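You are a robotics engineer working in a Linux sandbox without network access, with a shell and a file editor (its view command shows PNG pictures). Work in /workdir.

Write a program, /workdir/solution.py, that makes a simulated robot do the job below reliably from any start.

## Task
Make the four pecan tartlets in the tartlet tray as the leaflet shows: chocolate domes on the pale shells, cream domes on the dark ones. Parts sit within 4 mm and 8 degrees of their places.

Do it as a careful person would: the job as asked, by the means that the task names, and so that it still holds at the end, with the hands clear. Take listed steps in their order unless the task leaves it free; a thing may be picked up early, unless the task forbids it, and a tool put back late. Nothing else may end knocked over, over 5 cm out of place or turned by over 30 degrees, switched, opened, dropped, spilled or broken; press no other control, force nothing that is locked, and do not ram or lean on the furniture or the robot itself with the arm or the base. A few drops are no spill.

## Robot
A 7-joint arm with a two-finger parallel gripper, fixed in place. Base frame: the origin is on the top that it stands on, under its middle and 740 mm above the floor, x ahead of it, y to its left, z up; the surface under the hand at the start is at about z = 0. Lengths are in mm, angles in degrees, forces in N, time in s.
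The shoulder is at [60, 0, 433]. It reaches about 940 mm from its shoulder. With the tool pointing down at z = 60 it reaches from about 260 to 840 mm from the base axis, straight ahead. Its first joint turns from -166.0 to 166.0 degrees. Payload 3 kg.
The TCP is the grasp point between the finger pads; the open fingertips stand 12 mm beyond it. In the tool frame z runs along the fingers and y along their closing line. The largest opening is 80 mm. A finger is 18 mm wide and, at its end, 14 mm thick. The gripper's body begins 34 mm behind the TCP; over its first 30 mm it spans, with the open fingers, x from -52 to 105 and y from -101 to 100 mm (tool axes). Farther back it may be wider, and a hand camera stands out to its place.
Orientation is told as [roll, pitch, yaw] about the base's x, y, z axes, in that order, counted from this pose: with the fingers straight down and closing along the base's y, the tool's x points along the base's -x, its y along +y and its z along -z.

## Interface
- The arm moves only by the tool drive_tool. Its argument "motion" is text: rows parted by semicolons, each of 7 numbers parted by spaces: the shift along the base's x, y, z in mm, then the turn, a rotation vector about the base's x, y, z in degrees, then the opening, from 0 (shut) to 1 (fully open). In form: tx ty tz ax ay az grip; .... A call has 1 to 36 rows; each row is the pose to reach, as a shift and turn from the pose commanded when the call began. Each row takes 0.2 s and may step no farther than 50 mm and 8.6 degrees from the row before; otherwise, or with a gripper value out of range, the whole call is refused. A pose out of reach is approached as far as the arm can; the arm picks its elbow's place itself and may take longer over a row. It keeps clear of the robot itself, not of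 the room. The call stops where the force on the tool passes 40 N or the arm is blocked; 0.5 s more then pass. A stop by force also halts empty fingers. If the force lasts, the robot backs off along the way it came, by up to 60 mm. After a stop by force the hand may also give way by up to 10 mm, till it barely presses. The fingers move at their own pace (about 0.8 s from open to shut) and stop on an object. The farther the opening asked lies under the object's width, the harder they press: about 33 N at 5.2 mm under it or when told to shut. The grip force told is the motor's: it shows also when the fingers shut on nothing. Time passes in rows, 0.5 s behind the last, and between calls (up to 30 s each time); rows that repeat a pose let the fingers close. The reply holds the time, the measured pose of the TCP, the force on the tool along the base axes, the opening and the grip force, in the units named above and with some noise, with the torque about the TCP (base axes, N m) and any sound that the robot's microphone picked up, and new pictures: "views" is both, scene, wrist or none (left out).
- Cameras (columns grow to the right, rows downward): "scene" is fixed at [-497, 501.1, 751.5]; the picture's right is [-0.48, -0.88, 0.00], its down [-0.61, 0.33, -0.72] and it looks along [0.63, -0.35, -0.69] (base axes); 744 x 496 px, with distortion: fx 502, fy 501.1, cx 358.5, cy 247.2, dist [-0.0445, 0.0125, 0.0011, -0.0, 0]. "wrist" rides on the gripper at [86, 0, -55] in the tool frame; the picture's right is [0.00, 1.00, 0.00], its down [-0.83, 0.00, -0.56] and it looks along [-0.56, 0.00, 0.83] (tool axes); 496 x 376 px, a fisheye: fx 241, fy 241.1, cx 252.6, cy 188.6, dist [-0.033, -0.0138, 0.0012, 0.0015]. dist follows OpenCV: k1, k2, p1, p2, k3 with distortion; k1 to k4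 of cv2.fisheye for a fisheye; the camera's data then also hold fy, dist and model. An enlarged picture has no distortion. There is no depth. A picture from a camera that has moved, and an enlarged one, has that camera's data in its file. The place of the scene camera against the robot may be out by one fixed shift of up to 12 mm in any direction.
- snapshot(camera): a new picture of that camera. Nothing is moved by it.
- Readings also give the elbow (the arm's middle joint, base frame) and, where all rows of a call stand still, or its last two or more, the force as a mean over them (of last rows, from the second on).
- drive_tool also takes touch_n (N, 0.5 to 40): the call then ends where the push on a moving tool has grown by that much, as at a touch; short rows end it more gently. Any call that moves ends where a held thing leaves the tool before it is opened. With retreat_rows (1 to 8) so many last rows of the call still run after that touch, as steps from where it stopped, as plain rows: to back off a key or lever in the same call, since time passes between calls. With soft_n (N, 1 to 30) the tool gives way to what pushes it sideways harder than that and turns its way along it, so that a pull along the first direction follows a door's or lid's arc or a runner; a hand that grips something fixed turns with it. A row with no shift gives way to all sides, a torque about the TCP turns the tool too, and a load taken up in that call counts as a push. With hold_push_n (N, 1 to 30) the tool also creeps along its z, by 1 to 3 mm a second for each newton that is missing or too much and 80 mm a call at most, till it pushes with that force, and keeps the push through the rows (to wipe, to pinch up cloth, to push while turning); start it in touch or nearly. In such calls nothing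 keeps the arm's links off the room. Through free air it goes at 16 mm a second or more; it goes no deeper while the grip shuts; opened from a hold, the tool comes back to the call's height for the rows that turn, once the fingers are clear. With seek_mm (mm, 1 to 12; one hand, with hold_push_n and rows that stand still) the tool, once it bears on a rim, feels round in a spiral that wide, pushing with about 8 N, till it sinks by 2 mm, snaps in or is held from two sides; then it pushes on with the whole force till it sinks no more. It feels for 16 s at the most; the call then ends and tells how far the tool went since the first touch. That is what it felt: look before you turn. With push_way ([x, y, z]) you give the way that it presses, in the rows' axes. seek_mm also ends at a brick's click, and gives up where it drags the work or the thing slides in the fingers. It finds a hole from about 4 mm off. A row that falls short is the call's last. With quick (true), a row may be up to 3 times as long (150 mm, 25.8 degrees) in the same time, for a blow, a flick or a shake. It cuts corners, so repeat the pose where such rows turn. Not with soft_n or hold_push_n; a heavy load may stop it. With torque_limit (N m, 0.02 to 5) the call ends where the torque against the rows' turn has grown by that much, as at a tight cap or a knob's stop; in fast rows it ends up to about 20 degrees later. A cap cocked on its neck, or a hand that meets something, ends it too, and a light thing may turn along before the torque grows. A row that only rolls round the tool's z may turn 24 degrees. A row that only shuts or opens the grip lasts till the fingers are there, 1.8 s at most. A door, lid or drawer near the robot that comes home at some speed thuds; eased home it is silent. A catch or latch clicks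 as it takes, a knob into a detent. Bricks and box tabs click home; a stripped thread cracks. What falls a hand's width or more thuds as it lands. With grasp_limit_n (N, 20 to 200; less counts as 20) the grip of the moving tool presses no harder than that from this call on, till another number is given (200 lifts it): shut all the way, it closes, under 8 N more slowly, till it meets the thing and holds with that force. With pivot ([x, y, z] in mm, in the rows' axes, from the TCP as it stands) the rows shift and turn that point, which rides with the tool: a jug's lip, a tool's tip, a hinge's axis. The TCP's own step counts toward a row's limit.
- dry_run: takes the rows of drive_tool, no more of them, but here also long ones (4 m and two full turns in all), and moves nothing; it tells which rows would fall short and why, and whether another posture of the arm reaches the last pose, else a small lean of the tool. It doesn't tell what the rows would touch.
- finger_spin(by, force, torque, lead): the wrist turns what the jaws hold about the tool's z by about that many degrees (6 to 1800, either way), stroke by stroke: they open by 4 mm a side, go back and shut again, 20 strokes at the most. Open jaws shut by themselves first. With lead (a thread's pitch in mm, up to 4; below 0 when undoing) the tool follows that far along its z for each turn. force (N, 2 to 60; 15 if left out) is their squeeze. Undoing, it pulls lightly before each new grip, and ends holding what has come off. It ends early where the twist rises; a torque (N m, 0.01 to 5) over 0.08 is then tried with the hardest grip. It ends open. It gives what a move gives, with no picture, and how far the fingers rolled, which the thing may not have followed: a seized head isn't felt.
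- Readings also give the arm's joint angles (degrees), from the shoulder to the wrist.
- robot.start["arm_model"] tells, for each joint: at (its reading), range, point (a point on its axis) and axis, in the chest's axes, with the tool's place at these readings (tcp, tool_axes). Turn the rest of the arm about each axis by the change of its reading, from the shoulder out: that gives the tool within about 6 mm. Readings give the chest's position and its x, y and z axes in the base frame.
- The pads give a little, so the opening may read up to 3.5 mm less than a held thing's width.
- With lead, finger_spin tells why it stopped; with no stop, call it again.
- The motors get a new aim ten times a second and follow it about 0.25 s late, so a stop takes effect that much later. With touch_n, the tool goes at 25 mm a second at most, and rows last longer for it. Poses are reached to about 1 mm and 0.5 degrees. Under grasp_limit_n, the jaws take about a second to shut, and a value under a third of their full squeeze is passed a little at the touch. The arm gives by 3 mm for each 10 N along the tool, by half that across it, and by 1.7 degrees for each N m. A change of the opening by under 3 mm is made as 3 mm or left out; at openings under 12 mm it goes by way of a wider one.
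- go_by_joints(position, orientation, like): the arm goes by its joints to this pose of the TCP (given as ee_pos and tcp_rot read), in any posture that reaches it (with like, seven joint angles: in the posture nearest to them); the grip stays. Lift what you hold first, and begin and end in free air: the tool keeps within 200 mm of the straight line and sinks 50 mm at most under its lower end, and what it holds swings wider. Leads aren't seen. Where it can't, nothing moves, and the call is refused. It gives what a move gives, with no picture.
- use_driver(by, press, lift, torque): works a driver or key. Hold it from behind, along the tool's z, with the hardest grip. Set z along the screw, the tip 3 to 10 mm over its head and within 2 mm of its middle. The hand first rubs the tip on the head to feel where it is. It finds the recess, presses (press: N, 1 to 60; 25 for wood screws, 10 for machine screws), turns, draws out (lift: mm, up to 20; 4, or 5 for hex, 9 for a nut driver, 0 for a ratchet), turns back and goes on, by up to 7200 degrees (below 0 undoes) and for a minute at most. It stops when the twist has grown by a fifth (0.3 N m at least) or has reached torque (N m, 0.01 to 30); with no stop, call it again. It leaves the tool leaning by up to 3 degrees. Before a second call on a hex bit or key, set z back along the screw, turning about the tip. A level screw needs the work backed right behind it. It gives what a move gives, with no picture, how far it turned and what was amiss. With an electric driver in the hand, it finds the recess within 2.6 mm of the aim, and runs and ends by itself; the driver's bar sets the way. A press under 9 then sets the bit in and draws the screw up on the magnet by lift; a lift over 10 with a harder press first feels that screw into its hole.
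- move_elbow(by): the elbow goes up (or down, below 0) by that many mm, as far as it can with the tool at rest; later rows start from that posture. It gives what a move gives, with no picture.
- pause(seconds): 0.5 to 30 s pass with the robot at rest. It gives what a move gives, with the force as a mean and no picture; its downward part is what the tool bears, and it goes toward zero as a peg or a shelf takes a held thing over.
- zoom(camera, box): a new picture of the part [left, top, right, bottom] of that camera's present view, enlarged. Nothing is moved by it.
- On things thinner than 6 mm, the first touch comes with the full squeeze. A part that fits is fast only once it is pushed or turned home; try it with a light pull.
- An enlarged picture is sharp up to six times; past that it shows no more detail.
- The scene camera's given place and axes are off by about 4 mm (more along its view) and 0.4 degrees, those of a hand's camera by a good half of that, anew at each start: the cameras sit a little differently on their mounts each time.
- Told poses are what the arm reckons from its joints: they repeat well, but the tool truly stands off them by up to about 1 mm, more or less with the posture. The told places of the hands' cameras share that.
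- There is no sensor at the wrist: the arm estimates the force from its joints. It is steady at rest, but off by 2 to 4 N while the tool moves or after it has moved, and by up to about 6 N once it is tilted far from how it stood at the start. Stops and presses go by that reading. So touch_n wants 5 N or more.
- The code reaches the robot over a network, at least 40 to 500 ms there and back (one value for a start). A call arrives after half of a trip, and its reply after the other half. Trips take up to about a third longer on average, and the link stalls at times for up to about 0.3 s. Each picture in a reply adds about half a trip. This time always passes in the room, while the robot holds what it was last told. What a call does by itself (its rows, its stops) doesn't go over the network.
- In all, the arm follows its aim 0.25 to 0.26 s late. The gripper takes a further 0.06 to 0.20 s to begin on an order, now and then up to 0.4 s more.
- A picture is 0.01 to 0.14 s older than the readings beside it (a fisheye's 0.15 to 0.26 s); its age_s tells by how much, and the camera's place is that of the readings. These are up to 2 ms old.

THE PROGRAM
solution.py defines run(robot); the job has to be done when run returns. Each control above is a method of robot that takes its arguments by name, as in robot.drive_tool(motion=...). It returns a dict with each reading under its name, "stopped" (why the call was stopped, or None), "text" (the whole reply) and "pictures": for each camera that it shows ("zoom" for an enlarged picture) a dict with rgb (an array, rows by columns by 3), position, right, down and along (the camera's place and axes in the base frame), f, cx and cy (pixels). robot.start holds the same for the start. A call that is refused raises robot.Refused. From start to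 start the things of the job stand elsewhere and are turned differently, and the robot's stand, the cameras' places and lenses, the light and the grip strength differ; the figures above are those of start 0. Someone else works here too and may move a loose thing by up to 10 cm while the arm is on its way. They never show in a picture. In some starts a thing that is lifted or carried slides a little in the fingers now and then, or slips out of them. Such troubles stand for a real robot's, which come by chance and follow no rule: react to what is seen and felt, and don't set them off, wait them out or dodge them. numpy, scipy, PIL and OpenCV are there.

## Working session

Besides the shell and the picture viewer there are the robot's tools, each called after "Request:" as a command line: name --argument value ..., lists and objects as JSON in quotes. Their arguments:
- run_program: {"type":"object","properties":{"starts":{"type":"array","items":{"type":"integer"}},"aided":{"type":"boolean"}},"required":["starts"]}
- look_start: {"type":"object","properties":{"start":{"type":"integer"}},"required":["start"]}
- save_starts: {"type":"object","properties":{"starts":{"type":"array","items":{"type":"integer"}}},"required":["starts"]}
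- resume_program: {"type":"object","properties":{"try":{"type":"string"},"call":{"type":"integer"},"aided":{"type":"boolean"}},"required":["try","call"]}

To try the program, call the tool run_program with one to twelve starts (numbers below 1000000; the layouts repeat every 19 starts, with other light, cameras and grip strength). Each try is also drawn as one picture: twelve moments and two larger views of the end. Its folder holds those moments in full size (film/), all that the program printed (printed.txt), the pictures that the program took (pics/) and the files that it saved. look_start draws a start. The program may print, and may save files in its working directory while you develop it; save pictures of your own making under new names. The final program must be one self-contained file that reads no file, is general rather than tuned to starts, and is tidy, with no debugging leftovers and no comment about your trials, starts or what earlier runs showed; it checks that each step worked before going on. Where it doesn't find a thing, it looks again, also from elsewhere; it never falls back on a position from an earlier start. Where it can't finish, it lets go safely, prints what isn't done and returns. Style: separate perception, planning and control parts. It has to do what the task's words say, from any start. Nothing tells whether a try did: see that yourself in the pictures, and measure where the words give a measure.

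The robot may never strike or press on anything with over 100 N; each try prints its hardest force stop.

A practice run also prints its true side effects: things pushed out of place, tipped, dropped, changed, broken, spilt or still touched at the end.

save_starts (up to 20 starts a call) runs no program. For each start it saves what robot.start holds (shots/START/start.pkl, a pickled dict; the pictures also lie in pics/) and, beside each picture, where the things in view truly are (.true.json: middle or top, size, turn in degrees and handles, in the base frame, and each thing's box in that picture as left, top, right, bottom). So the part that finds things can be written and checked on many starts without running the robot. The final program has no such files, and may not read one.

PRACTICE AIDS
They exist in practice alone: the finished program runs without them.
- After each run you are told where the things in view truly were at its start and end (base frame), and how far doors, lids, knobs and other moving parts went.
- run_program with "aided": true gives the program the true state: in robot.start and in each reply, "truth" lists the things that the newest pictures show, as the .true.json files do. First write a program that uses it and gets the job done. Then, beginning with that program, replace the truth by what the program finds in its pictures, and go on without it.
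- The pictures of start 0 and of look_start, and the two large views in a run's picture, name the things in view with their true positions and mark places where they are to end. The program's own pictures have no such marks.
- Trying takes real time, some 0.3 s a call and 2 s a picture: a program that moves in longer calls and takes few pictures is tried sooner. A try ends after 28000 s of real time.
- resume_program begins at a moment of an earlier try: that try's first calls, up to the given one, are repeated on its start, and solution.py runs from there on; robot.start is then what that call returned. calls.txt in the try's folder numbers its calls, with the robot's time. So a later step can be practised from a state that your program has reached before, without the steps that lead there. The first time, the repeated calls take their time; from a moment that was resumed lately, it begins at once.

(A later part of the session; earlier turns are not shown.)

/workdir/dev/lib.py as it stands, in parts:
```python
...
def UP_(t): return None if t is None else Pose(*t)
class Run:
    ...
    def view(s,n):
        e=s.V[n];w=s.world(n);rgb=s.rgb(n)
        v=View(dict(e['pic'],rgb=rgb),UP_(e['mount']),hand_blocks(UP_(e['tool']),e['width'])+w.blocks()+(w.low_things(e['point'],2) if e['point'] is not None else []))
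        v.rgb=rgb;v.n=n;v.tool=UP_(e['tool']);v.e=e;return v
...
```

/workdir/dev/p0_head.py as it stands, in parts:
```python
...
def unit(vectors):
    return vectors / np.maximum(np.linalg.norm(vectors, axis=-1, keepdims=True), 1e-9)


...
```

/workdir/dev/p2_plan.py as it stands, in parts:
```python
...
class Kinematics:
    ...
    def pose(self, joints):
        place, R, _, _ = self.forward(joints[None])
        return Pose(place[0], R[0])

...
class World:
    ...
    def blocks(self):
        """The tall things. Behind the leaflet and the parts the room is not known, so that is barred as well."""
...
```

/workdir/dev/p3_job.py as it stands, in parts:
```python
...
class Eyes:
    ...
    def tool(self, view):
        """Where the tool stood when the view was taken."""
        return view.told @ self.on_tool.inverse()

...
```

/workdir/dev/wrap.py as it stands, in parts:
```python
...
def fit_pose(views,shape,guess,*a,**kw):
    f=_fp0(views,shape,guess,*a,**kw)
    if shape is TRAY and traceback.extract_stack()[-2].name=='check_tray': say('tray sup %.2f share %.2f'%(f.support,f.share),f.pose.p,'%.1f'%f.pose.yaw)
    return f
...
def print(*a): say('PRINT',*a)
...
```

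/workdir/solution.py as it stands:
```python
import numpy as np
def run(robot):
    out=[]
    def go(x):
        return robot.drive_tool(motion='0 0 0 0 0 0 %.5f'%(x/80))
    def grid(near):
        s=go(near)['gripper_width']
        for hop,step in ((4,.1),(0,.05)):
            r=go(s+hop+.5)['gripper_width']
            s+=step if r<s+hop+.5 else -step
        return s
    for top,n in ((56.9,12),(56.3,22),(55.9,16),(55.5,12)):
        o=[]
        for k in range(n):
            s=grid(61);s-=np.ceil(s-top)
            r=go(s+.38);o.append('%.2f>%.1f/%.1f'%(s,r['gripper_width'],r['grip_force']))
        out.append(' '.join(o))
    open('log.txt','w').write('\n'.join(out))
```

```bash
cd /workdir; cat dev/wrap.py dev/lib.py; cat dev/x_grip4.py; ls; ls runs
```

```text
# ---- dev logging ----
import pickle, time, traceback
_NAMES={'plain tartlet shell':PALE_SHELL,'cocoa tartlet shell':DARK_SHELL,'pecan filling disc':FILLING,'bourbon cream dome':CREAM_DOME,'chocolate dome':CHOCOLATE_DOME,'pecan half':PECAN}
LOG=[];LINES=[];STATE={}
np.set_printoptions(precision=1,suppress=True,linewidth=200)
def say(*a): LINES.append('[%d] '%STATE['r'].n+' '.join(str(x) for x in a))
def _P(p): return None if p is None else (p.p.copy(),p.R.copy())
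class _R:
    def __init__(s,r): s.r=r;s.start=r.start;s.Refused=r.Refused;s.n=0;s.truth=None;s.clock=0
    def __getattr__(s,k):
        f=getattr(s.r,k)
        def g(**kw):
            s.n+=1
            try: r=f(**kw)
            except s.r.Refused as e:
                say('REFUSED',k,str(e)[:200]);raise
            if r.get('truth'): s.truth=r['truth']
            s.clock=r.get('clock',s.clock)
            if r['stopped']: say('STOP',k,r['stopped'][:75],r.get('ee_pos'),r.get('wrist_force'),r.get('grip_force'))
            extra=[l for l in r['text'].split('\n') if any(w in l for w in('sound','out of reach','heard','thud','crack'))]
            if extra: say('TEXT',' | '.join(extra)[:260])
            if k=='go_by_joints' and np.abs(np.subtract(r['joint angles'],kw['like']))[[1,3,4,5,6]].max()>14: say('LIKE',np.round(kw['like']),r['joint angles'])
            LOG.append(dict(t='call',n=s.n,k=k,kw=kw,r={a:b for a,b in r.items() if a not in('pictures','truth')}))
            return r
        return g
_view0=Eyes._view
def _view(self,picture,point):
    v=_view0(self,picture,point);r=STATE['r'];v.n=r.n;v.truth=r.truth;J=STATE['job'];L=J.mover.load
    LOG.append(dict(t='view',n=r.n,pic={k:x for k,x in picture.items() if k!='rgb'},mount=_P(self.mount),tool=_P(self.tool(v)),width=self.arm.width,point=point,truth=r.truth,joints=self.arm.joints,table=J.scout.table,
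        tray=_P(J.world.tray),leaflet=_P(J.world.leaflet),layers=dict(J.world.layers),loose=[(p.kind.name,_P(p.pose)) for p in J.world.loose],load=L and (L.part.kind.name,_P(L.pose)),
        stack=[f.name for f in traceback.extract_stack()[-6:-1]]))
    return v
Eyes._view=_view
_fit0=fit_part
def fit_part(views,shape,guess,*a,**kw):
    f=_fit0(views,shape,guess,*a,**kw);st=[x.name for x in traceback.extract_stack()];who=st[-3] if st[-2]=='fit' else st[-2]
    kind=[k for k in KINDS if k.shape.points is shape.points][0]
    mid=f.pose.apply(shape.height/2*UP);T=[t for t in views[-1].truth or [] if _NAMES.get(t['name']) is kind]
    t=min(T,key=lambda t:np.linalg.norm(t['centre']-mid),default=None)
    if t and np.linalg.norm(t['centre']-mid)>25: t=None
    W=STATE['job'].world;x=()
    if who=='inspect':
        w=W.well_at(mid) or (0,0);x=('off',W.tray.local(mid)-[*w,kind.seat+shape.height/2],'yaw %.1f'%((f.pose.yaw-W.tray.yaw+90)%180-90) if not shape.round else '',kind.name,w)
    say(who,len(views),'sup %.2f/%.2f'%(f.support,f.latest),'at',f.pose.p,'tilt %.1f'%f.pose.tilt,'d %.1f/%.1f'%(guess.distance(f.pose),guess.angle(f.pose)),*(('err',mid-t['centre'],'T',t.get('tilt'),'dyaw %.1f'%((f.pose.yaw-t['yaw']+90)%180-90) if not shape.round else '') if t else ()),*x,'F%.1f'%STATE['job'].arm.squeeze if who=='watch_load' else '')
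    LOG.append(dict(t='fit',who=who,views=[v.n for v in views],guess=_P(guess),pose=_P(f.pose),support=f.support,latest=f.latest,truth=t,kind=[kind.name],edge=shape.edge,args=(a,kw)))
    return f
_fp0=fit_pose
def fit_pose(views,shape,guess,*a,**kw):
    f=_fp0(views,shape,guess,*a,**kw)
    if shape is TRAY and traceback.extract_stack()[-2].name=='check_tray': say('tray sup %.2f share %.2f'%(f.support,f.share),f.pose.p,'%.1f'%f.pose.yaw)
    return f
def _after(cls,name,fn):
    f0=getattr(cls,name)
    def f(self,*a,**kw):
        r=f0(self,*a,**kw);fn(self,r,*a);return r
    f.__name__=name;setattr(cls,name,f)
def _g(s,r,w):
    o=[];
    for e in LOG[::-1]:
        if e['t']!='call' or e['k']!='drive_tool' or e['kw']['motion'].count(';')!=1: break
        ask=float(e['kw']['motion'].split()[-1])*80
        if ask<w: o.append('%.1f>%.1f/%.1f'%(ask,e['r']['gripper_width'],e['r']['grip_force']))
    say('GRIP',r,*o[::-1])
_after(Arm,'grip_lightly',_g);_after(Arm,'grip_firmly',_g)
_after(Planner,'grasps',lambda s,r,q,part,*a: say('== grasps',part.kind.name,np.round(part.pose.p),len(r),*((np.int32(r[0].joints),'lean %.0f'%angle_between(r[0].hold.R[:,2],-UP),'w',r[0].width,'cost %.1f'%r[0].cost) if r else ())))
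_after(Planner,'seatings',lambda s,r,q,seat,*a: traceback.extract_stack()[-3].name=='carry' and say('seatings',seat.p,len(r),*((np.int32(r[0].joints),'cost %.1f'%r[0].cost) if r else ())))
_after(Planner,'route',lambda s,r,a,b,*x: r is None and say('NO ROUTE',np.round(a),np.round(b)))
_after(Scout,'first_survey',lambda s,r: say('SURVEY tray',s.world.tray.p,'%.1f'%s.world.tray.yaw,'mount',s.eyes.mount.p,'loose',len(s.world.loose)))
_print=print
def print(*a): say('PRINT',*a)
def _verdict():
    TT=[e['truth'] for e in LOG if e['t']=='view' and e['truth']][::-1]
    if not TT: return ''
    t=next(t for T in TT for t in T if t['name']=='tartlet tray');F=upright([*t['centre'][:2],0],t['yaw']);o=[]
    for L in range(4):
        x=[]
        for w in WELLS:
            k=RECIPE[w][L];c=F.apply([*w,k.seat+k.shape.height/2])
            t=next((t for T in TT for t in T if _NAMES.get(t['name']) is k and np.linalg.norm(t['centre']-c)<20),None)
            x.append('-' if t is None else '%.1f'%np.linalg.norm(t['centre']-c)+('t%d'%t['tilt'] if (t.get('tilt') or 0)>1 else '')+('y%d'%abs((t['yaw']-F.yaw+90)%180-90) if k is PECAN else ''))
        o.append(' '.join(x))
    return 'TRUE '+' | '.join(o)
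def run(robot):
    t0=time.time();r=STATE['r']=_R(robot);job=STATE['job']=Job(r)
    try: job.work()
    except Exception: _print(traceback.format_exc()[-900:])
    finally:
        open('log.txt','w').write('\n'.join(LINES)+'\n');pickle.dump(LOG,open('log.pkl','wb'))
        try: _print(_verdict())
        except Exception as e: _print('no verdict',repr(e)[:80])
        _print('calls',r.n,'real %.0f cpu %.0f'%(time.time()-t0,time.process_time()),'layers',list(job.world.layers.values()),'troubles',sum('PRINT' in l for l in LINES))
import sys,glob,os,pickle,json,time
_src=''.join(open(f).read() for f in sorted(glob.glob('/workdir/dev/p[0-3]_*.py')))
exec(compile(_src,'sol','exec'),globals())
NAMES={'plain tartlet shell':PALE_SHELL,'cocoa tartlet shell':DARK_SHELL,'pecan filling disc':FILLING,'bourbon cream dome':CREAM_DOME,'chocolate dome':CHOCOLATE_DOME,'pecan half':PECAN}
np.set_printoptions(precision=1,suppress=True,linewidth=200)
def toolpose(r): return Pose(r['ee_pos'],turn('xyz',r['tcp_rot'])@TOOL_DOWN)
def alltruth(replies):
    T=[]
    for r in replies:
        for t in r.get('truth',[]):
            if not any(a['name']==t['name'] and np.linalg.norm(np.subtract(a['centre'],t['centre']))<5 for a in T): T.append(t)
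    return T
def UP_(t): return None if t is None else Pose(*t)
class Run:
    def __init__(s,d):
        s.d=glob.glob('/workdir/runs/'+d+'*')[0] if not os.path.isdir(d) else d
        s.log=pickle.load(open(s.d+'/log.pkl','rb'));s.V={e['n']:e for e in s.log if e['t']=='view'};s.fits=[e for e in s.log if e['t']=='fit']
    def rgb(s,n): return cv2.imread(sorted([f for f in glob.glob(s.d+'/pics/*.png') if '/000_' not in f],key=lambda f:int(os.path.basename(f).split('_')[0]))[list(s.V).index(n)-len(s.V)])[...,::-1]
    def world(s,n):
        e=s.V[n];w=World();w.tray=UP_(e['tray']);w.leaflet=UP_(e['leaflet']);w.layers=dict(zip(RECIPE,e['layers'].values()));K={k.name:k for k in KINDS}
        w.loose=[Part(K[k],UP_(p)) for k,p in e['loose']];return w
    def view(s,n):
        e=s.V[n];w=s.world(n);rgb=s.rgb(n)
        v=View(dict(e['pic'],rgb=rgb),UP_(e['mount']),hand_blocks(UP_(e['tool']),e['width'])+w.blocks()+(w.low_things(e['point'],2) if e['point'] is not None else []))
        v.rgb=rgb;v.n=n;v.tool=UP_(e['tool']);v.e=e;return v
def overlay(v,shape,pose,span=1.5,size=330,label=''):
    k=size/v.rgb.shape[1];im=cv2.resize(v.rgb,None,fx=k,fy=k,interpolation=cv2.INTER_AREA if k<1 else cv2.INTER_CUBIC).copy()
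    e=Edges(v,shape,pose,span)
    if e.count:
        ok=(np.abs(e.offsets(pose))<0.3+2*e.blur)&(e.strength>0.2)
        for p,f,o in zip(v.project(pose.apply(e.points)),e.found,ok):
            cv2.circle(im,tuple(np.int32((p+.5)*k*8)),7,(0,255,0) if o else (255,0,255),-1,cv2.LINE_AA,3)
    cv2.putText(im,'%d %s'%(v.n,label),(3,13),0,0.42,(255,0,0),1)
    out=np.zeros((size,size,3),np.uint8);out[:im.shape[0],:im.shape[1]]=im[:size,:size];return out
def sheet(ims,cols=4,out='/tmp/a.png'):
    ims=list(ims);ims+=[0*ims[0]]*(-len(ims)%cols)
    cv2.imwrite(out,np.vstack([np.hstack(ims[i:i+cols]) for i in range(0,len(ims),cols)])[...,::-1])
def _rows(self,ops,wiggle=0,**kw):
    rows=['0 0 %.3f 0 0 0 %.5f'%(wiggle*((len(ops)-1-i)%2),o/80) for i,o in enumerate(ops)]
    self.opening=ops[-1];self._read(self.robot.drive_tool(motion='; '.join(rows),**kw))
def _grip(self,width):
    k=STATE['part'].kind
    for ask in (56.8,56.5,56.2,55.9,55.6):
        out=[]
        for mode in ('near','mid','far','one','ramp','limit')*2:
            up={'near':ask+3.6,'far':ask+16}.get(mode,ask+8);_rows(self,[up],grasp_limit_n=200)
            if mode=='ramp': _rows(self,list(np.linspace(up,ask,13)[1:])+[ask])
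            elif mode=='one': _rows(self,[ask])
            elif mode=='limit': _rows(self,[ask,ask],grasp_limit_n=20)
            else: _rows(self,[ask,ask])
            st=self.stopped;w,f=self.width,self.squeeze
            out.append('%s %.1f/%.1f'%(mode[0],w,f)+('!' if st else ''))
        say('EXP',k.name[:4],ask,'|',' '.join(out))
    return False
Arm.grip=_grip
def _work(self):
    A=self.arm;A.set_fingers(0);A.settle();_print('shut',A.width,A.squeeze);A.set_fingers(80)
    self.first_survey();self.measure_tray();Planner.LEANS=(0,8,15)
    for kind in (PALE_SHELL,DARK_SHELL,PALE_SHELL):
      for _ in range(3):
        part=min((p for p in self.world.loose if p.kind is kind),key=lambda p:(p.failures,abs(reach(p.middle)-450)));part.failures+=1
        STATE.update(part=part);ok=False
        try: self.pick(part,self.world.seat((45,57)))
        except Trouble as t:
            ok='missed' in str(t)
            if not ok: _print(t)
        A.set_fingers(66);self.rise();A.set_fingers(80)
        if ok: break
Job.work=_work
__pycache__
dev
pics
runs
shots
solution.py
start0
view
002_start1
003_start10
004_start6
005_start1
006_start6
007_start2
008_start2
009_start0
009_start13
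009_start5
009_start9
010_start1
011_start1
012_start1
012_start2
013_start2
013_start7
014_start1
015_start1
016_start1
017_start1
018_start1
019_start1
020_start20
020_start3
020_start4
020_start6
021_start20
022_start1
023_start20
024_start20
025_start20
```

```bash
cd /workdir; cat solution.py | sed -n '/^def run(robot):/,$p' | tail -60; cat runs/025_start20/log.txt | cut -c1-330 | tail -40; cat runs/025_start20/printed.txt | head
```

```text
def run(robot):
    out=[]
    def go(x):
        return robot.drive_tool(motion='0 0 0 0 0 0 %.5f'%(x/80))
    def grid(near):
        s=go(near)['gripper_width']
        for hop,step in ((4,.1),(0,.05)):
            r=go(s+hop+.5)['gripper_width']
            s+=step if r<s+hop+.5 else -step
        return s
    for top,n in ((56.9,12),(56.3,22),(55.9,16),(55.5,12)):
        o=[]
        for k in range(n):
            s=grid(61);s-=np.ceil(s-top)
            r=go(s+.38);o.append('%.2f>%.1f/%.1f'%(s,r['gripper_width'],r['grip_force']))
        out.append(' '.join(o))
    open('log.txt','w').write('\n'.join(out))
55.95>56.3/1.4 56.35>56.7/0.9 56.55>56.7/0.9 56.65>57.0/0.6 56.85>57.0/0.1 56.85>57.0/0.2 55.95>56.3/1.8 56.35>56.3/1.4 56.55>56.7/0.5 56.65>56.7/0.4 56.85>57.0/0.4 56.85>57.0/0.3
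55.95>56.3/1.6 55.35>56.0/3.0 55.95>56.3/1.6 55.35>56.0/2.7 55.85>56.3/2.0 55.35>56.0/2.9 55.85>56.3/1.3 55.35>56.0/2.6 55.85>56.3/2.1 55.35>56.0/2.3 55.85>56.3/1.5 55.35>56.0/2.8 55.85>56.3/1.5 55.35>56.0/2.4 55.85>56.3/1.2 55.35>56.0/3.4 55.95>56.3/1.4 55.35>56.0/2.9 55.95>56.3/2.1 55.35>56.0/2.3 55.85>56.3/1.9 55.35>56.0/2.7
55.85>56.3/1.4 55.35>56.0/2.6 55.85>56.3/2.1 55.35>56.0/2.8 55.85>56.3/1.5 55.35>56.0/2.6 55.85>56.3/1.9 55.35>56.0/2.4 55.85>56.3/1.7 55.35>56.0/2.5 55.85>56.3/1.4 55.35>56.0/2.4 55.85>56.3/1.5 55.35>56.0/2.3 55.85>56.3/1.6 55.35>56.0/3.1
54.85>55.6/3.0 54.65>55.6/3.9 54.55>55.6/4.2 54.55>55.6/3.7 54.55>55.6/4.1 54.55>55.6/4.4 54.55>55.6/4.9 54.55>55.6/4.1 54.55>55.6/4.3 54.55>55.6/4.1 54.55>55.6/4.4 54.55>55.6/4.2
```

```bash
cd /workdir; for r in 019_start1 020_start20 020_start6; do echo $r; grep -E "GRIP|== grasps" runs/$r/log.txt | cut -c1-150 | awk '/== grasps/{k=$4" "$5} /GRIP/{print k, $0}'; done
```

```text
019_start1
dark shell [39] GRIP True 56.8>56.9/0.1 56.5>56.2/1.0
pale shell [71] GRIP True 56.8>56.9/0.1 56.5>56.2/1.1
pale shell [103] GRIP True 56.8>56.9/0.1 56.5>56.6/1.4
dark shell [138] GRIP True 56.8>56.9/0.1 56.5>56.6/1.3
filling disc [170] GRIP True 47.1>47.2/0.5 46.8>47.2/0.5 46.5>46.4/1.3
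filling disc [201] GRIP True 47.1>47.2/1.3
filling disc [235] GRIP True 47.1>47.2/0.6 46.8>45.2/3.3
filling disc [268] GRIP True 47.1>47.2/0.9 46.8>45.6/3.7
cream dome [304] GRIP True 41.8>42.1/0.5 41.5>41.3/1.2
chocolate dome [351] GRIP True 38.0>40.2/16.7
chocolate dome [384] GRIP True 38.0>40.6/17.1
cream dome [425] GRIP True 41.8>42.1/0.0 41.5>42.1/0.1 41.2>41.3/0.8 40.9>41.0/0.1 40.6>40.6/1.3
pecan half [462] GRIP True 29.0>30.0/8.3
pecan half [492] GRIP True 16.0>18.3/14.6
pecan half [521] GRIP True 16.0>17.9/16.6
020_start20
dark shell [60] GRIP False 56.8>57.0/0.0 56.5>56.3/0.8 56.2>56.0/0.1 55.9>56.0/0.1 55.6>56.0/0.0 55.3>54.9/0.0 55.0>54.9/0.1 54.7>54.9/0.1 54.4>54.2/0.1 54.1>54.
dark shell [82] GRIP True 56.8>57.0/0.0 56.5>56.3/0.9 56.2>56.7/1.2
pale shell [118] GRIP True 56.8>56.7/0.1 56.5>56.7/0.1 56.2>56.7/0.0 55.9>55.6/1.2
pale shell [153] GRIP True 56.8>56.7/0.0 56.5>56.7/0.0 56.2>56.0/1.3
filling disc [284] GRIP True 47.1>47.2/0.8 46.8>45.5/4.5
filling disc [316] GRIP True 47.1>45.5/3.7
filling disc [346] GRIP True 47.1>45.5/4.2
cream dome [390] GRIP True 41.8>41.6/0.7 41.5>41.6/0.0 41.2>41.6/0.3 40.9>40.9/0.7 40.6>40.6/0.6 40.3>40.6/0.7 40.0>39.9/1.3
chocolate dome [418] GRIP True 38.0>40.2/18.0
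chocolate dome [450] GRIP True 38.0>40.2/21.1
pecan half [477] GRIP True 29.0>29.7/10.8
pecan half [503] GRIP True 29.0>30.4/7.7
pecan half [536] GRIP True 16.0>18.2/18.4
020_start6
dark shell [41] GRIP True 56.8>57.0/0.0 56.5>56.3/1.4
pale shell [73] GRIP True 56.8>57.0/0.0 56.5>56.3/1.5
pale shell [103] GRIP True 56.8>57.0/0.0 56.5>56.4/2.2
dark shell [135] GRIP True 56.8>57.0/0.0 56.5>56.3/1.3
filling disc [168] GRIP True 47.1>47.2/0.9 46.8>45.6/4.5
filling disc [200] GRIP True 47.1>45.7/4.1
filling disc [230] GRIP True 47.1>47.0/1.3
filling disc [286] GRIP True 47.1>47.0/0.3 46.8>47.0/0.6 46.5>46.3/1.3
cream dome [320] GRIP True 41.8>42.0/0.0 41.5>42.0/0.0 41.2>41.3/1.3
chocolate dome [350] GRIP True 38.0>40.6/16.2
chocolate dome [378] GRIP True 38.0>40.4/16.8
cream dome [414] GRIP True 41.8>42.1/0.3 41.5>41.4/1.6
pecan half [455] GRIP True 29.0>30.5/6.4
pecan half [492] GRIP True 29.0>30.4/8.4
pecan half [518] GRIP True 29.0>30.1/9.0
```

```bash
cd /workdir; cat > dev/t_tray.py <<'E'
from lib import *
for name in sys.argv[1:]:
    R=Run(name)
    T=[t for e in R.V.values() for t in (e['truth'] or []) if t['name']=='tartlet tray']
    print(name,'true',T[0]['centre'],T[0]['yaw'],T[-1]['centre'],T[-1]['yaw'],'mount',list(R.V.values())[-1]['mount'][0])
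    for n,e in R.V.items():
        if 'check_tray' not in e['stack']: continue
        v=R.view(n);t=[t for t in e['truth'] if t['name']=='tartlet tray']
        if not t: continue
        t=t[0]
        if e['load']:
            K={k.name:k for k in KINDS};side=K[e['load'][0]].shape.radius+3
            v.blocks.append(Box((-side,-side,0),(side,side,20),v.tool@UP_(e['load'][1])))
        f=fit_pose([v],TRAY,UP_(e['tray']),np.array([4,4,3,.3,.3,1]),spans=(8,6,4,3,2,2))
        err=f.pose.p-[*t['centre'][:2],0];d=unit((f.pose.p-v.camera.p)*[1,1,0])
        print(n,'L' if e['load'] else '-','sup %.2f sh %.2f'%(f.support,f.share),'err',err,'along %.1f side %.1f'%(err@d,np.cross(d,err)[2]),'dyaw %.1f'%((f.pose.yaw-t['yaw']+90)%180-90),'tilt %.2f'%f.pose.tilt,'cam',np.int32(v.camera.p-f.pose.p),'j5 %d j7 %d'%(e['joints'][4],e['joints'][6]))
E
cd dev; python t_tray.py 020_start6 020_start3
```

```text
020_start6 true [272.0, 222.0, 8.0] -89.0 [272.0, 222.0, 8.0] -89.0 mount [1.2 1.2 2. ]
48 L sup 0.99 sh 0.51 err [-1.4  0.5 -0.1] along 1.4 side -0.5 dyaw 0.2 tilt 0.27 cam [ 48   1 104] j5 -72 j7 -112
58 - sup 1.00 sh 0.87 err [ 0.8  2.3 -0.9] along 1.4 side 2.0 dyaw 0.3 tilt 0.12 cam [-36 -10 201] j5 -21 j7 -10
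79 L sup 0.95 sh 0.47 err [-1.2  0.3 -0.3] along -0.2 side -1.2 dyaw 0.2 tilt 0.22 cam [ 13 130  93] j5 -5 j7 -179
88 - sup 1.00 sh 0.59 err [ 0.8  2.5 -0.7] along -0.9 side 2.4 dyaw 0.2 tilt 0.07 cam [-38  30 205] j5 0 j7 -25
111 L sup 0.74 sh 0.38 err [-1.2  0.7  0.1] along 1.2 side -0.7 dyaw 0.1 tilt 0.18 cam [140   5  98] j5 -4 j7 -175
120 - sup 1.00 sh 0.70 err [ 1.9  1.6 -0.4] along -0.0 side -2.5 dyaw 0.3 tilt 0.03 cam [ 47 -53 205] j5 0 j7 -19
144 L sup 0.69 sh 0.31 err [-0.9  1.1  0. ] along 0.3 side -1.4 dyaw 0.1 tilt 0.13 cam [138  70 116] j5 4 j7 -154
153 - sup 1.00 sh 0.55 err [ 0.4  2.9 -0.8] along -1.8 side -2.4 dyaw 0.3 tilt 0.14 cam [ 58  33 205] j5 2 j7 -61
177 L sup 1.00 sh 0.25 err [-1.5  0.9 -0.1] along 0.8 side -1.6 dyaw 0.3 tilt 0.04 cam [ 31  20 106] j5 -48 j7 -143
187 - sup 0.99 sh 0.62 err [ 1.3  1.5 -0.6] along 2.0 side 0.5 dyaw 0.3 tilt 0.05 cam [-17 -13 203] j5 1 j7 -10
207 L sup 0.89 sh 0.07 err [-1.8  1.2 -0.2] along -0.2 side -2.1 dyaw 0.6 tilt 0.05 cam [ 45  91 103] j5 1 j7 -159
216 - sup 1.00 sh 0.44 err [ 0.8  2.7 -0.6] along -1.1 side 2.6 dyaw 0.2 tilt 0.02 cam [-39  32 207] j5 1 j7 -26
239 L sup 0.57 sh 0.26 err [-1.3  1.2  0. ] along 1.2 side -1.3 dyaw 0.0 tilt 0.10 cam [139   5  93] j5 -4 j7 -174
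248 - sup 0.99 sh 0.61 err [ 1.9  1.5 -0.8] along -0.1 side -2.4 dyaw 0.2 tilt 0.01 cam [ 46 -53 207] j5 -1 j7 -18
294 L sup 0.97 sh 0.15 err [ 0.7 -0.6 -0.1] along 0.6 side 0.7 dyaw 0.2 tilt 0.08 cam [ -3 107 117] j5 6 j7 83
303 - sup 1.00 sh 0.26 err [ 1.7 -0.  -0.7] along -1.1 side 1.3 dyaw 0.2 tilt 0.02 cam [ 42  47 207] j5 0 j7 35
327 L sup 1.00 sh 0.41 err [ 1.2  0.8 -0.5] along 1.4 side -0.4 dyaw 0.3 tilt 0.02 cam [-73 -87 145] j5 -42 j7 28
335 - sup 1.00 sh 0.64 err [ 1.5  1.7 -0.8] along 2.2 side 0.3 dyaw 0.3 tilt 0.04 cam [-14 -13 220] j5 -19 j7 5
357 L sup 1.00 sh 0.45 err [ 1.6  1.2 -0.5] along 1.5 side 1.3 dyaw 0.2 tilt 0.09 cam [-98   6 130] j5 0 j7 20
365 - sup 1.00 sh 0.49 err [ 1.5  2.  -0.8] along -0.1 side 2.5 dyaw 0.2 tilt 0.06 cam [-41  34 223] j5 0 j7 -2
385 L sup 1.00 sh 0.22 err [ 1.2 -0.6 -1.1] along 0.3 side -1.3 dyaw 0.2 tilt 0.05 cam [-15 -20 129] j5 -1 j7 43
393 - sup 1.00 sh 0.45 err [ 2.1  0.3 -0.8] along -1.2 side -1.7 dyaw 0.3 tilt 0.04 cam [ 45 -49 223] j5 0 j7 2
424 L sup 0.83 sh 0.16 err [ 0.9  1.4 -0.5] along -1.3 side -1.1 dyaw 0.1 tilt 0.07 cam [141  43 112] j5 -4 j7 -134
432 - sup 1.00 sh 0.54 err [ 0.3  3.1 -0.7] along -1.8 side -2.5 dyaw 0.3 tilt 0.11 cam [ 59  34 223] j5 -21 j7 -45
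471 L sup 1.00 sh 0.24 err [-1.9  1.4  0.3] along 2.4 side -0.2 dyaw 0.2 tilt 0.05 cam [ 65 -41  93] j5 -20 j7 -136
480 - sup 0.98 sh 0.66 err [ 1.3  1.8 -0.8] along 2.1 side 0.8 dyaw 0.3 tilt 0.03 cam [-19 -12 233] j5 -1 j7 -8
498 L sup 1.00 sh 0.39 err [ 0.9  0.1 -1. ] along 0.8 side -0.5 dyaw 0.3 tilt 0.03 cam [-59 -42 174] j5 20 j7 10
506 - sup 1.00 sh 0.64 err [ 1.6  0.8 -0.9] along 0.9 side -1.5 dyaw 0.3 tilt 0.03 cam [ -1 -26 233] j5 0 j7 8
555 L sup 1.00 sh 0.27 err [ 2.3  1.  -1. ] along -2.4 side 0.8 dyaw 0.2 tilt 0.01 cam [ 43  42 223] j5 0 j7 12
559 L sup 1.00 sh 0.44 err [ 2.2  0.7 -0.8] along -1.0 side -2.1 dyaw 0.3 tilt 0.03 cam [ 46 -47 223] j5 0 j7 3
563 L sup 1.00 sh 0.53 err [ 1.8  1.  -0.9] along 0.7 side 2.0 dyaw 0.2 tilt 0.05 cam [-45  40 223] j5 0 j7 20
567 L sup 1.00 sh 0.54 err [ 1.8  0.8 -0.9] along 0.9 side -1.7 dyaw 0.3 tilt 0.02 cam [ -1 -25 234] j5 0 j7 8
020_start3 true [233.0, 141.0, 8.0] -95.0 [233.0, 141.0, 8.0] -95.0 mount [-3.1 -1.  -1.5]
50 L sup 0.99 sh 0.49 err [-1.   0.2 -0.4] along 1.0 side 0.5 dyaw -0.2 tilt 0.06 cam [ 63 -48  95] j5 -126 j7 -41
59 - sup 0.95 sh 0.83 err [ 0.9 -0.7 -1.1] along 0.4 side -1.1 dyaw -0.1 tilt 0.02 cam [-54 -35 208] j5 -151 j7 -175
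90 L sup 1.00 sh 0.26 err [-1.1 -0.5 -0.4] along 1.0 side -0.6 dyaw -0.1 tilt 0.07 cam [60 92 93] j5 -64 j7 -113
101 - sup 0.95 sh 0.44 err [ 0.6  0.5 -1.4] along -0.3 side 0.8 dyaw -0.1 tilt 0.03 cam [-28  81 205] j5 -21 j7 -5
130 L sup 0.95 sh 0.32 err [-0.8  0.  -0.9] along 0.8 side 0.1 dyaw -0.2 tilt 0.09 cam [145 -28 107] j5 -78 j7 -106
140 - sup 1.00 sh 0.70 err [ 0.9  0.2 -1.2] along -0.8 side -0.5 dyaw -0.1 tilt 0.06 cam [ 70 -21 205] j5 -19 j7 -7
165 L sup 0.75 sh 0.16 err [-0.2 -0.4 -0.1] along 0.4 side 0.1 dyaw 0.1 tilt 0.11 cam [136 107  93] j5 -4 j7 -178
174 - sup 1.00 sh 0.38 err [ 1.1  0.4 -0.6] along -1.2 side 0.2 dyaw -0.1 tilt 0.01 cam [ 53  25 207] j5 1 j7 -17
207 L sup 1.00 sh 0.26 err [-0.4  0.  -0.1] along 0.4 side 0.1 dyaw -0.1 tilt 0.06 cam [ 59 -20  94] j5 125 j7 83
219 - sup 1.00 sh 0.64 err [ 0.9 -0.5 -1. ] along -0.3 side -1.0 dyaw -0.1 tilt 0.06 cam [ -7 -25 207] j5 21 j7 -12
241 L sup 0.95 sh 0.08 err [-0.1 -0.5  0.2] along 0.4 side 0.2 dyaw -0.0 tilt 0.01 cam [57 93 94] j5 -67 j7 -110
252 - sup 0.95 sh 0.50 err [ 0.6  0.6 -1.3] along -0.4 side 0.7 dyaw -0.1 tilt 0.04 cam [-27  82 208] j5 -20 j7 -5
306 L sup 0.85 sh 0.16 err [ 0.6  0.4 -0.8] along -0.5 side -0.5 dyaw -0.5 tilt 0.05 cam [144 -30 106] j5 -80 j7 -105
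316 - sup 1.00 sh 0.55 err [ 1.2  0.3 -1.3] along -1.1 side -0.6 dyaw -0.1 tilt 0.07 cam [ 69 -20 207] j5 -21 j7 -5
348 L sup 1.00 sh 0.10 err [ 1.3  1.8 -0.6] along 2.0 side -1.1 dyaw -0.0 tilt 0.03 cam [ -13 -103  118] j5 -126 j7 85
359 - sup 1.00 sh 0.56 err [ 1.1  0.4 -0.9] along -1.0 side -0.7 dyaw -0.1 tilt 0.10 cam [ 72 -18 207] j5 -20 j7 -6
608 L sup 0.98 sh 0.21 err [ 0.1 -1.5 -0.7] along 1.4 side 0.5 dyaw -0.1 tilt 0.08 cam [ 40 134 106] j5 45 j7 89
617 - sup 1.00 sh 0.31 err [ 1.3  0.2 -0.9] along -1.2 side 0.5 dyaw -0.1 tilt 0.04 cam [ 46  28 210] j5 0 j7 5
653 L sup 0.98 sh 0.20 err [ 0.1  0.2 -0. ] along 0.0 side -0.2 dyaw -0.2 tilt 0.04 cam [ 57 -21  93] j5 -129 j7 -46
661 - sup 0.93 sh 0.56 err [ 1.  -1.1 -1.3] along 0.2 side -1.5 dyaw -0.1 tilt 0.06 cam [-53 -35 226] j5 -153 j7 -171
685 L sup 0.81 sh 0.14 err [-0.4 -0.2 -0.1] along 0.5 side 0.0 dyaw -0.2 tilt 0.07 cam [150  59 106] j5 -69 j7 -100
693 - sup 1.00 sh 0.40 err [ 1.1  0.5 -0.9] along -1.2 side 0.0 dyaw -0.1 tilt 0.02 cam [ 54  25 226] j5 -18 j7 -3
712 L sup 0.89 sh 0.33 err [ 0.6 -0.8 -1. ] along 0.1 side -1.0 dyaw -0.1 tilt 0.01 cam [-65 -41 179] j5 41 j7 -10
720 - sup 0.99 sh 0.64 err [ 1.  -0.2 -1.3] along 0.1 side -1.1 dyaw -0.1 tilt 0.04 cam [ -6 -28 237] j5 0 j7 2
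739 L sup 1.00 sh 0.50 err [ 0.6 -0.4 -1.2] along -0.1 side 0.7 dyaw -0.0 tilt 0.04 cam [ 31  38 179] j5 20 j7 11
747 - sup 1.00 sh 0.33 err [ 1.4 -0.  -1.1] along -1.2 side 0.7 dyaw -0.1 tilt 0.05 cam [ 48  29 239] j5 -1 j7 6
751 - sup 1.00 sh 0.32 err [ 1.5  0.  -1. ] along -1.3 side 0.7 dyaw -0.1 tilt 0.05 cam [ 49  29 239] j5 -1 j7 6
755 - sup 1.00 sh 0.47 err [ 1.5 -0.  -1.2] along -1.4 side -0.6 dyaw -0.0 tilt 0.12 cam [ 83 -34 205] j5 0 j7 -4
759 - sup 1.00 sh 0.51 err [ 1.   0.3 -1.1] along -0.2 side 1.0 dyaw -0.1 tilt 0.08 cam [ -8  76 205] j5 0 j7 -4
763 - sup 1.00 sh 0.65 err [ 1.  -0.4 -1.2] along -0.2 side -1.1 dyaw -0.1 tilt 0.05 cam [ -6 -26 237] j5 0 j7 3
891 - sup 1.00 sh 0.37 err [ 1.3 -0.  -0.9] along -1.1 side 0.7 dyaw -0.1 tilt 0.03 cam [ 47  29 240] j5 0 j7 6
895 - sup 1.00 sh 0.56 err [ 1.1 -0.2 -1.4] along 0.1 side 1.1 dyaw -0.1 tilt 0.05 cam [  1  63 205] j5 0 j7 12
899 - sup 1.00 sh 0.68 err [ 1.1 -0.3 -1.1] along -0.1 side -1.1 dyaw -0.0 tilt 0.05 cam [ -5 -26 237] j5 0 j7 3
```

```bash
cd /workdir; awk -F'[][]' '$2>=440 && $2<=560' runs/020_start6/log.txt | cut -c1-200 | grep -v REFUSED | head -70
```

```text
[451] locate 2 sup 1.00/1.00 at [191.4   2.2  16.1] tilt 0.5 d 2.2/0.5 err [2.4 0.2 2.1] T 0 dyaw -0.2 
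[453] locate 3 sup 1.00/1.00 at [191.1   2.3  15.7] tilt 0.6 d 1.7/0.6 err [2.2 0.3 1.7] T 0 dyaw -0.1 
[455] GRIP True 29.0>30.5/6.4
[457] watch_load 1 sup 0.99/0.99 at [190.1   1.6  42.1] tilt 1.4 d 0.8/1.7 err [1.  0.5 1.1] T 0 dyaw -1.0 F6.2
[457] seatings [239.3 179.3  44. ] 9 [  36   23    8  161   43   18 -181] cost 1.4
[470] watch_load 1 sup 1.00/1.00 at [238.7 180.   63. ] tilt 1.0 d 0.5/1.8 err [ 0.7 -0.  -0. ] T 1 dyaw -2.4 F7.2
[471] tray sup 1.00 share 0.24 [270.1 223.4   0.3] -88.8
[480] tray sup 0.98 share 0.66 [273.3 223.8  -0.8] -88.7
[481] inspect 1 sup 1.00/1.00 at [236.8 180.1  43.9] tilt 1.2 d 2.4/2.8 err [ 1.8  2.2 -0.1] T 0 dyaw -0.6 off [-2.2 -3.5 -0.1] yaw 2.1 pecan half (45, -34) 
[481] PRINT a pecan half sits 4.1 mm and 2 degrees off its place
[485] locate 1 sup 1.00/1.00 at [236.8 180.   44. ] tilt 1.6 d 0.2/0.5 err [1.7 2.1 0. ] T 0 dyaw -0.6 
[485] == grasps pecan half [237. 180.  44.] 85 [ 18  28  13 151  20  39   9] lean 42 w 33 cost 4.3
[488] locate 2 sup 1.00/1.00 at [236.9 178.9  43.3] tilt 2.4 d 1.3/2.4 err [ 1.7  1.  -0.7] T 0 dyaw -0.7 
[490] locate 3 sup 1.00/1.00 at [236.8 178.7  43.3] tilt 2.7 d 0.2/2.7 err [ 1.7  0.8 -0.7] T 0 dyaw -0.7 
[492] GRIP True 29.0>30.4/8.4
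[494] watch_load 1 sup 0.98/0.98 at [237.1 178.9  60.8] tilt 0.7 d 0.3/0.9 err [ 1.2  0.9 -1.2] T 1 dyaw -0.2 F7.4
[494] seatings [240.3 178.1  44. ] 7 [ 15  28  15 152  20  37  10] cost 0.9
[497] watch_load 1 sup 0.81/0.81 at [240.4 178.4  62.7] tilt 0.7 d 0.2/0.5 err [ 1.5  0.4 -1.3] T 1 dyaw 0.6 F7.7
[498] tray sup 1.00 share 0.39 [272.9 222.1  -1. ] -88.7
[506] tray sup 1.00 share 0.64 [273.6 222.8  -0.9] -88.7
[507] inspect 1 sup 1.00/1.00 at [240.4 177.2  44. ] tilt 0.6 d 1.3/0.6 err [ 1.5  1.2 -0. ] T 0 dyaw 0.1 off [-0.1 -0.1 -0. ] yaw -0.2 pecan half (45, -34) 
[511] locate 1 sup 1.00/1.00 at [189.5 -73.8  14.1] tilt 1.5 d 0.7/2.9 err [ 1.6 -1.8  0. ] T 0 dyaw 0.2 
[511] == grasps pecan half [190. -74.  14.] 29 [ -2  31 -12 163  -1  26  -9] lean 42 w 33 cost 5.1
[514] locate 2 sup 1.00/1.00 at [189.4 -73.   13.3] tilt 0.5 d 1.1/0.5 err [ 1.4 -1.  -0.7] T 0 dyaw 0.2 
[516] locate 3 sup 1.00/1.00 at [189.3 -72.9  13.3] tilt 0.8 d 0.7/0.8 err [ 1.2 -0.9 -0.7] T 0 dyaw 0.2 
[518] GRIP True 29.0>30.1/9.0
[520] watch_load 1 sup 1.00/1.00 at [188.7 -72.6  40.2] tilt 0.9 d 0.7/0.9 err [ 0.8 -0.6 -0.8] T 0 dyaw -0.1 F8.8
[520] seatings [238.6 267.   44. ] 6 [ 18  33  22 144  20  39  20] cost 0.9
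[525] watch_load 1 sup 0.89/0.89 at [239.6 267.1  62.9] tilt 17.0 d 1.0/17.2 err [ 0.1  0.1 -0.3] T 1 dyaw 0.7 F9.2
[525] seatings [238.6 267.   44. ] 0
[525] seatings [218.4 391.2   6. ] 0
[525] seatings [345.9 487.7   6. ] 0
[525] seatings [283. 582.   6.] 0
[525] PRINT found no place for a pecan half
[526] watch_load 1 sup 0.89/0.89 at [239.6 267.   63.2] tilt 16.8 d 0.3/0.3 err [ 0.2 -0.  -0. ] T 1 dyaw 0.7 F9.2
[526] seatings [238.6 267.   44. ] 0
[526] seatings [218.4 391.2   6. ] 0
[526] seatings [345.9 487.7   6. ] 0
[526] seatings [283. 582.   6.] 0
[526] PRINT found no place for a pecan half
[527] watch_load 1 sup 0.84/0.84 at [239.5 267.   63.5] tilt 16.5 d 0.3/0.4 err [ 0.1 -0.   0.3] T 1 dyaw 1.1 F9.2
[527] seatings [238.6 267.   44. ] 0
[527] seatings [218.4 391.2   6. ] 0
[527] seatings [345.9 487.7   6. ] 0
[527] seatings [283. 582.   6.] 0
[527] PRINT found no place for a pecan half
[528] watch_load 1 sup 0.84/0.84 at [239.4 266.9  63.7] tilt 16.3 d 0.2/0.8 err [ 0.  -0.1  0.5] T 1 dyaw 0.3 F9.2
[528] seatings [238.6 267.   44. ] 0
[528] seatings [218.4 391.2   6. ] 0
[528] seatings [345.9 487.7   6. ] 0
[528] seatings [283. 582.   6.] 0
[528] PRINT found no place for a pecan half
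[529] watch_load 1 sup 0.86/0.86 at [239.4 266.9  63.8] tilt 16.2 d 0.1/0.2 err [-0.  -0.1  0.6] T 1 dyaw 0.5 F9.2
[529] seatings [238.6 267.   44. ] 0
[529] seatings [218.4 391.2   6. ] 0
[529] seatings [345.9 487.7   6. ] 0
[529] seatings [283. 582.   6.] 0
[529] PRINT found no place for a pecan half
[530] watch_load 1 sup 0.86/0.86 at [239.3 266.9  63.9] tilt 16.1 d 0.1/0.2 err [-0.  -0.2  0.7] T 1 dyaw 0.4 F9.2
[530] seatings [238.6 267.   44. ] 0
[530] seatings [218.4 391.2   6. ] 0
[530] seatings [345.9 487.7   6. ] 0
[530] seatings [283. 582.   6.] 0
[530] PRINT found no place for a pecan half
[531] watch_load 1 sup 0.86/0.86 at [239.3 266.9  64. ] tilt 16.0 d 0.1/0.2 err [-0.1 -0.2  0.8] T 1 dyaw 0.4 F9.2
[531] seatings [238.6 267.   44. ] 0
[531] seatings [218.4 391.2   6. ] 0
[531] seatings [345.9 487.7   6. ] 0
[531] seatings [283. 582.   6.] 0
[531] PRINT found no place for a pecan half
```

```bash
cd /workdir; for r in 019_start1 020_start20 020_start3 020_start4 020_start6; do echo $r; grep -E "inspect" runs/$r/log.txt | grep -E "shell|disc" | head -9| cut -c1-170; done
```

```text
019_start1
[57] inspect 2 sup 0.93/0.93 at [272.5  -8.8   7.9] tilt 1.0 d 0.5/1.0 err [0.6 0.1 0.4] T 0  off [-0.3 -0.8  0.4]  dark shell (45, -34) 
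[89] inspect 2 sup 0.99/0.98 at [331.4  60.4   8.6] tilt 0.4 d 1.1/0.4 err [ 0.4 -0.6  1.1] T 0  off [-1.1 -1.   1.1]  pale shell (-45, -34) 
[121] inspect 2 sup 0.99/1.00 at [341.6 -66.2   8.7] tilt 1.2 d 1.4/1.2 err [ 0.8 -0.3  1.2] T 0  off [-1.1 -1.5  1.2]  pale shell (45, 56) 
[154] inspect 2 sup 0.95/0.96 at [399.6   0.5   8. ] tilt 1.0 d 0.6/1.0 err [ 0.7 -1.4  0.5] T 0  off [ 0.  -0.5  0.5]  dark shell (-45, 56) 
[188] inspect 2 sup 1.00/1.00 at [273.3 -10.   13.7] tilt 2.2 d 2.6/2.2 err [ 0.  -1.9  2.2] T 0  off [-0.9  0.2  2.2]  filling disc (45, -34) 
[221] inspect 2 sup 0.89/1.00 at [330.9  59.2  14.7] tilt 4.6 d 3.3/4.6 err [ 0.1 -0.3  3.2] T 0  off [-0.7 -0.6  3.2]  filling disc (-45, -34) 
[253] inspect 2 sup 1.00/1.00 at [342.5 -65.4  13.1] tilt 0.7 d 2.5/0.7 err [ 0.4 -0.4  1.6] T 0  off [-2.3 -1.   1.6]  filling disc (45, 56) 
[287] inspect 2 sup 1.00/1.00 at [401.4   1.2  13.6] tilt 0.6 d 2.8/0.6 err [0.3 0.2 2.1] T 0  off [-0.6  0.6  2.1]  filling disc (-45, 56) 
020_start20
[100] inspect 2 sup 0.93/0.89 at [272.8  -9.3   7.3] tilt 1.7 d 0.9/1.7 err [ 1.  -0.1 -0.2] T 0  off [ 0.2 -0.6 -0.2]  dark shell (45, -34) 
[137] inspect 2 sup 0.97/0.95 at [330.5  60.3   8.3] tilt 1.0 d 1.0/1.0 err [0.6 0.5 0.8] T 0  off [ 0.7 -0.8  0.8]  pale shell (-45, -34) 
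[172] inspect 2 sup 0.94/0.90 at [342.  -66.1   8.2] tilt 0.8 d 0.9/0.8 err [ 1.1 -0.1  0.7] T 0  off [-0.5 -1.2  0.7]  pale shell (45, 56) 
[304] inspect 2 sup 0.99/1.00 at [274.4  -9.3  12.8] tilt 0.8 d 2.8/0.8 err [ 1.5 -0.3  1.3] T 0  off [-0.5  0.5  1.3]  filling disc (45, -34) 
[334] inspect 2 sup 1.00/1.00 at [331.8  60.4  12.5] tilt 0.7 d 2.2/0.7 err [0.8 0.5 1. ] T 0  off [0.1 0.1 1. ]  filling disc (-45, -34) 
[363] inspect 2 sup 0.98/1.00 at [342.8 -66.2  13. ] tilt 1.1 d 3.3/1.1 err [ 0.9 -0.3  1.5] T 0  off [-0.9 -0.6  1.5]  filling disc (45, 56) 
020_start3
[60] inspect 2 sup 0.98/0.97 at [195.2  99.6   7.7] tilt 0.4 d 1.3/0.4 err [ 1.2 -0.4  0.2] T 0  off [-1.  -0.9  0.2]  dark shell (45, -34) 
[102] inspect 2 sup 0.93/0.89 at [202.2 189.4   7.1] tilt 1.7 d 1.2/1.7 err [ 0.4  0.6 -0.4] T 0  off [-0.1 -1.4 -0.4]  pale shell (-45, -34) 
[141] inspect 2 sup 0.93/0.95 at [284.1  92.3   7.3] tilt 2.9 d 1.3/2.9 err [ 0.5  0.6 -0.2] T 0  off [-1.  -1.4 -0.2]  pale shell (45, 56) 
[175] inspect 2 sup 1.00/1.00 at [292.3 182.    7.6] tilt 0.6 d 1.0/0.6 err [0.4 1.  0.1] T 0  off [-0.7 -1.6  0.1]  dark shell (-45, 56) 
[220] inspect 2 sup 1.00/1.00 at [196.7 100.5  12.4] tilt 0.6 d 2.0/0.6 err [0.7 0.6 0.9] T 0  off [-1.9  0.5  0.9]  filling disc (45, -34) 
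[253] inspect 2 sup 0.79/0.98 at [203.2 189.   12.8] tilt 11.0 d 1.5/11.0 err [0.3 1.4 1.1] T 0  off [-1.  -0.5  1.1]  filling disc (-45, -34) 
[317] inspect 2 sup 0.83/1.00 at [284.8  92.   12.8] tilt 11.7 d 1.5/11.7 err [0.8 1.2 1.2] T 0  off [-1.7 -0.3  1.2]  filling disc (45, 56) 
[360] inspect 2 sup 0.59/0.80 at [286.5  91.5  16.6] tilt 2.5 d 5.3/2.5 err [-1.3 -0.4 -1.9] T 10  off [-0.1  0.8  5.1]  filling disc (45, 56) 
[618] inspect 2 sup 1.00/1.00 at [292.5 181.9  12.4] tilt 1.2 d 2.9/1.2 err [0.6 0.9 0.9] T 0  off [-0.7 -1.5  0.9]  filling disc (-45, 56) 
020_start4
[56] inspect 2 sup 0.94/0.96 at [297.5 -27.    7.7] tilt 1.1 d 1.2/1.1 err [ 1.6 -0.1  0.2] T 0  off [ 1.1 -0.3  0.2]  dark shell (-45, 56) 
[135] inspect 2 sup 0.87/0.89 at [358.7 -90.3   7.6] tilt 1.0 d 0.5/1.0 err [ 0.7 -0.1  0.1] T 0  off [0.3 1.7 0.1]  pale shell (-45, -34) 
[178] inspect 2 sup 0.94/0.98 at [361.2  36.1   7.9] tilt 1.0 d 0.9/1.0 err [1.2 0.3 0.4] T 0  off [0.6 0.  0.4]  pale shell (45, 56) 
[209] inspect 2 sup 0.92/0.98 at [424.  -27.3   7.2] tilt 1.1 d 0.7/1.1 err [ 1.2  0.7 -0.3] T 0  off [ 0.8  0.7 -0.3]  dark shell (45, -34) 
[242] inspect 2 sup 1.00/1.00 at [298.6 -27.2  12.4] tilt 0.9 d 2.8/0.9 err [1.6 0.9 0.9] T 0  off [ 1.7 -0.9  0.9]  filling disc (-45, 56) 
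[272] inspect 2 sup 0.86/1.00 at [361.2 -91.8  13.6] tilt 7.7 d 2.5/7.7 err [ 1.3 -0.4  2.1] T 0  off [ 0.8 -0.2  2.1]  filling disc (-45, -34) 
[300] inspect 2 sup 0.78/0.73 at [359.7 -92.5  15.5] tilt 1.1 d 4.4/1.1 err [0.9 0.4 1. ] T 0  off [-0.4 -0.6  4. ]  filling disc (-45, -34) 
[333] inspect 2 sup 0.86/1.00 at [360.7  37.   14.3] tilt 3.6 d 3.0/3.6 err [1.1 0.2 2.8] T 0  off [1.1 1.  2.8]  filling disc (45, 56) 
[364] inspect 2 sup 1.00/1.00 at [424.6 -28.2  12.6] tilt 0.7 d 1.7/0.7 err [ 1.6 -0.3  1.1] T 0  off [ 0.8 -0.1  1.1]  filling disc (45, -34) 
020_start6
[59] inspect 2 sup 0.87/0.91 at [237.8 178.3   7.3] tilt 3.4 d 2.0/3.4 err [ 1.1  2.8 -0.2] T 0  off [-0.2 -1.7 -0.2]  dark shell (45, -34) 
[89] inspect 2 sup 0.97/0.95 at [236.2 267.7   8.8] tilt 0.8 d 2.0/0.8 err [0.3 1.9 1.3] T 0  off [ 0.8 -1.6  1.3]  pale shell (-45, -34) 
[121] inspect 2 sup 0.96/0.94 at [328.9 180.2   8.9] tilt 0.7 d 2.2/0.7 err [2.  2.3 1.4] T 0  off [-0.4 -1.9  1.4]  pale shell (45, 56) 
[154] inspect 2 sup 0.85/0.85 at [326.6 270.4   7.8] tilt 1.9 d 1.8/1.9 err [-0.2  2.6  0.3] T 0  off [ 0.5 -0.5  0.3]  dark shell (-45, 56) 
[188] inspect 2 sup 0.94/1.00 at [239.6 179.7  13.7] tilt 1.4 d 4.0/1.4 err [1.5 2.9 2.2] T 0  off [-2.2 -0.8  2.2]  filling disc (45, -34) 
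[217] inspect 2 sup 0.96/1.00 at [236.4 269.4  13. ] tilt 2.4 d 2.8/2.4 err [0.3 2.7 1.5] T 0  off [-0.8 -1.5  1.5]  filling disc (-45, -34) 
[249] inspect 2 sup 0.86/1.00 at [328.2 181.3  14.5] tilt 4.3 d 3.6/4.3 err [1.8 2.3 3. ] T 0  off [-1.7 -2.1  3. ]  filling disc (45, 56) 
[304] inspect 2 sup 0.98/1.00 at [327.6 267.6  12.1] tilt 1.8 d 0.7/1.8 err [1.8 0.7 0.6] T 0  off [ 0.4 -0.9  0.6]  filling disc (-45, 56) 
```

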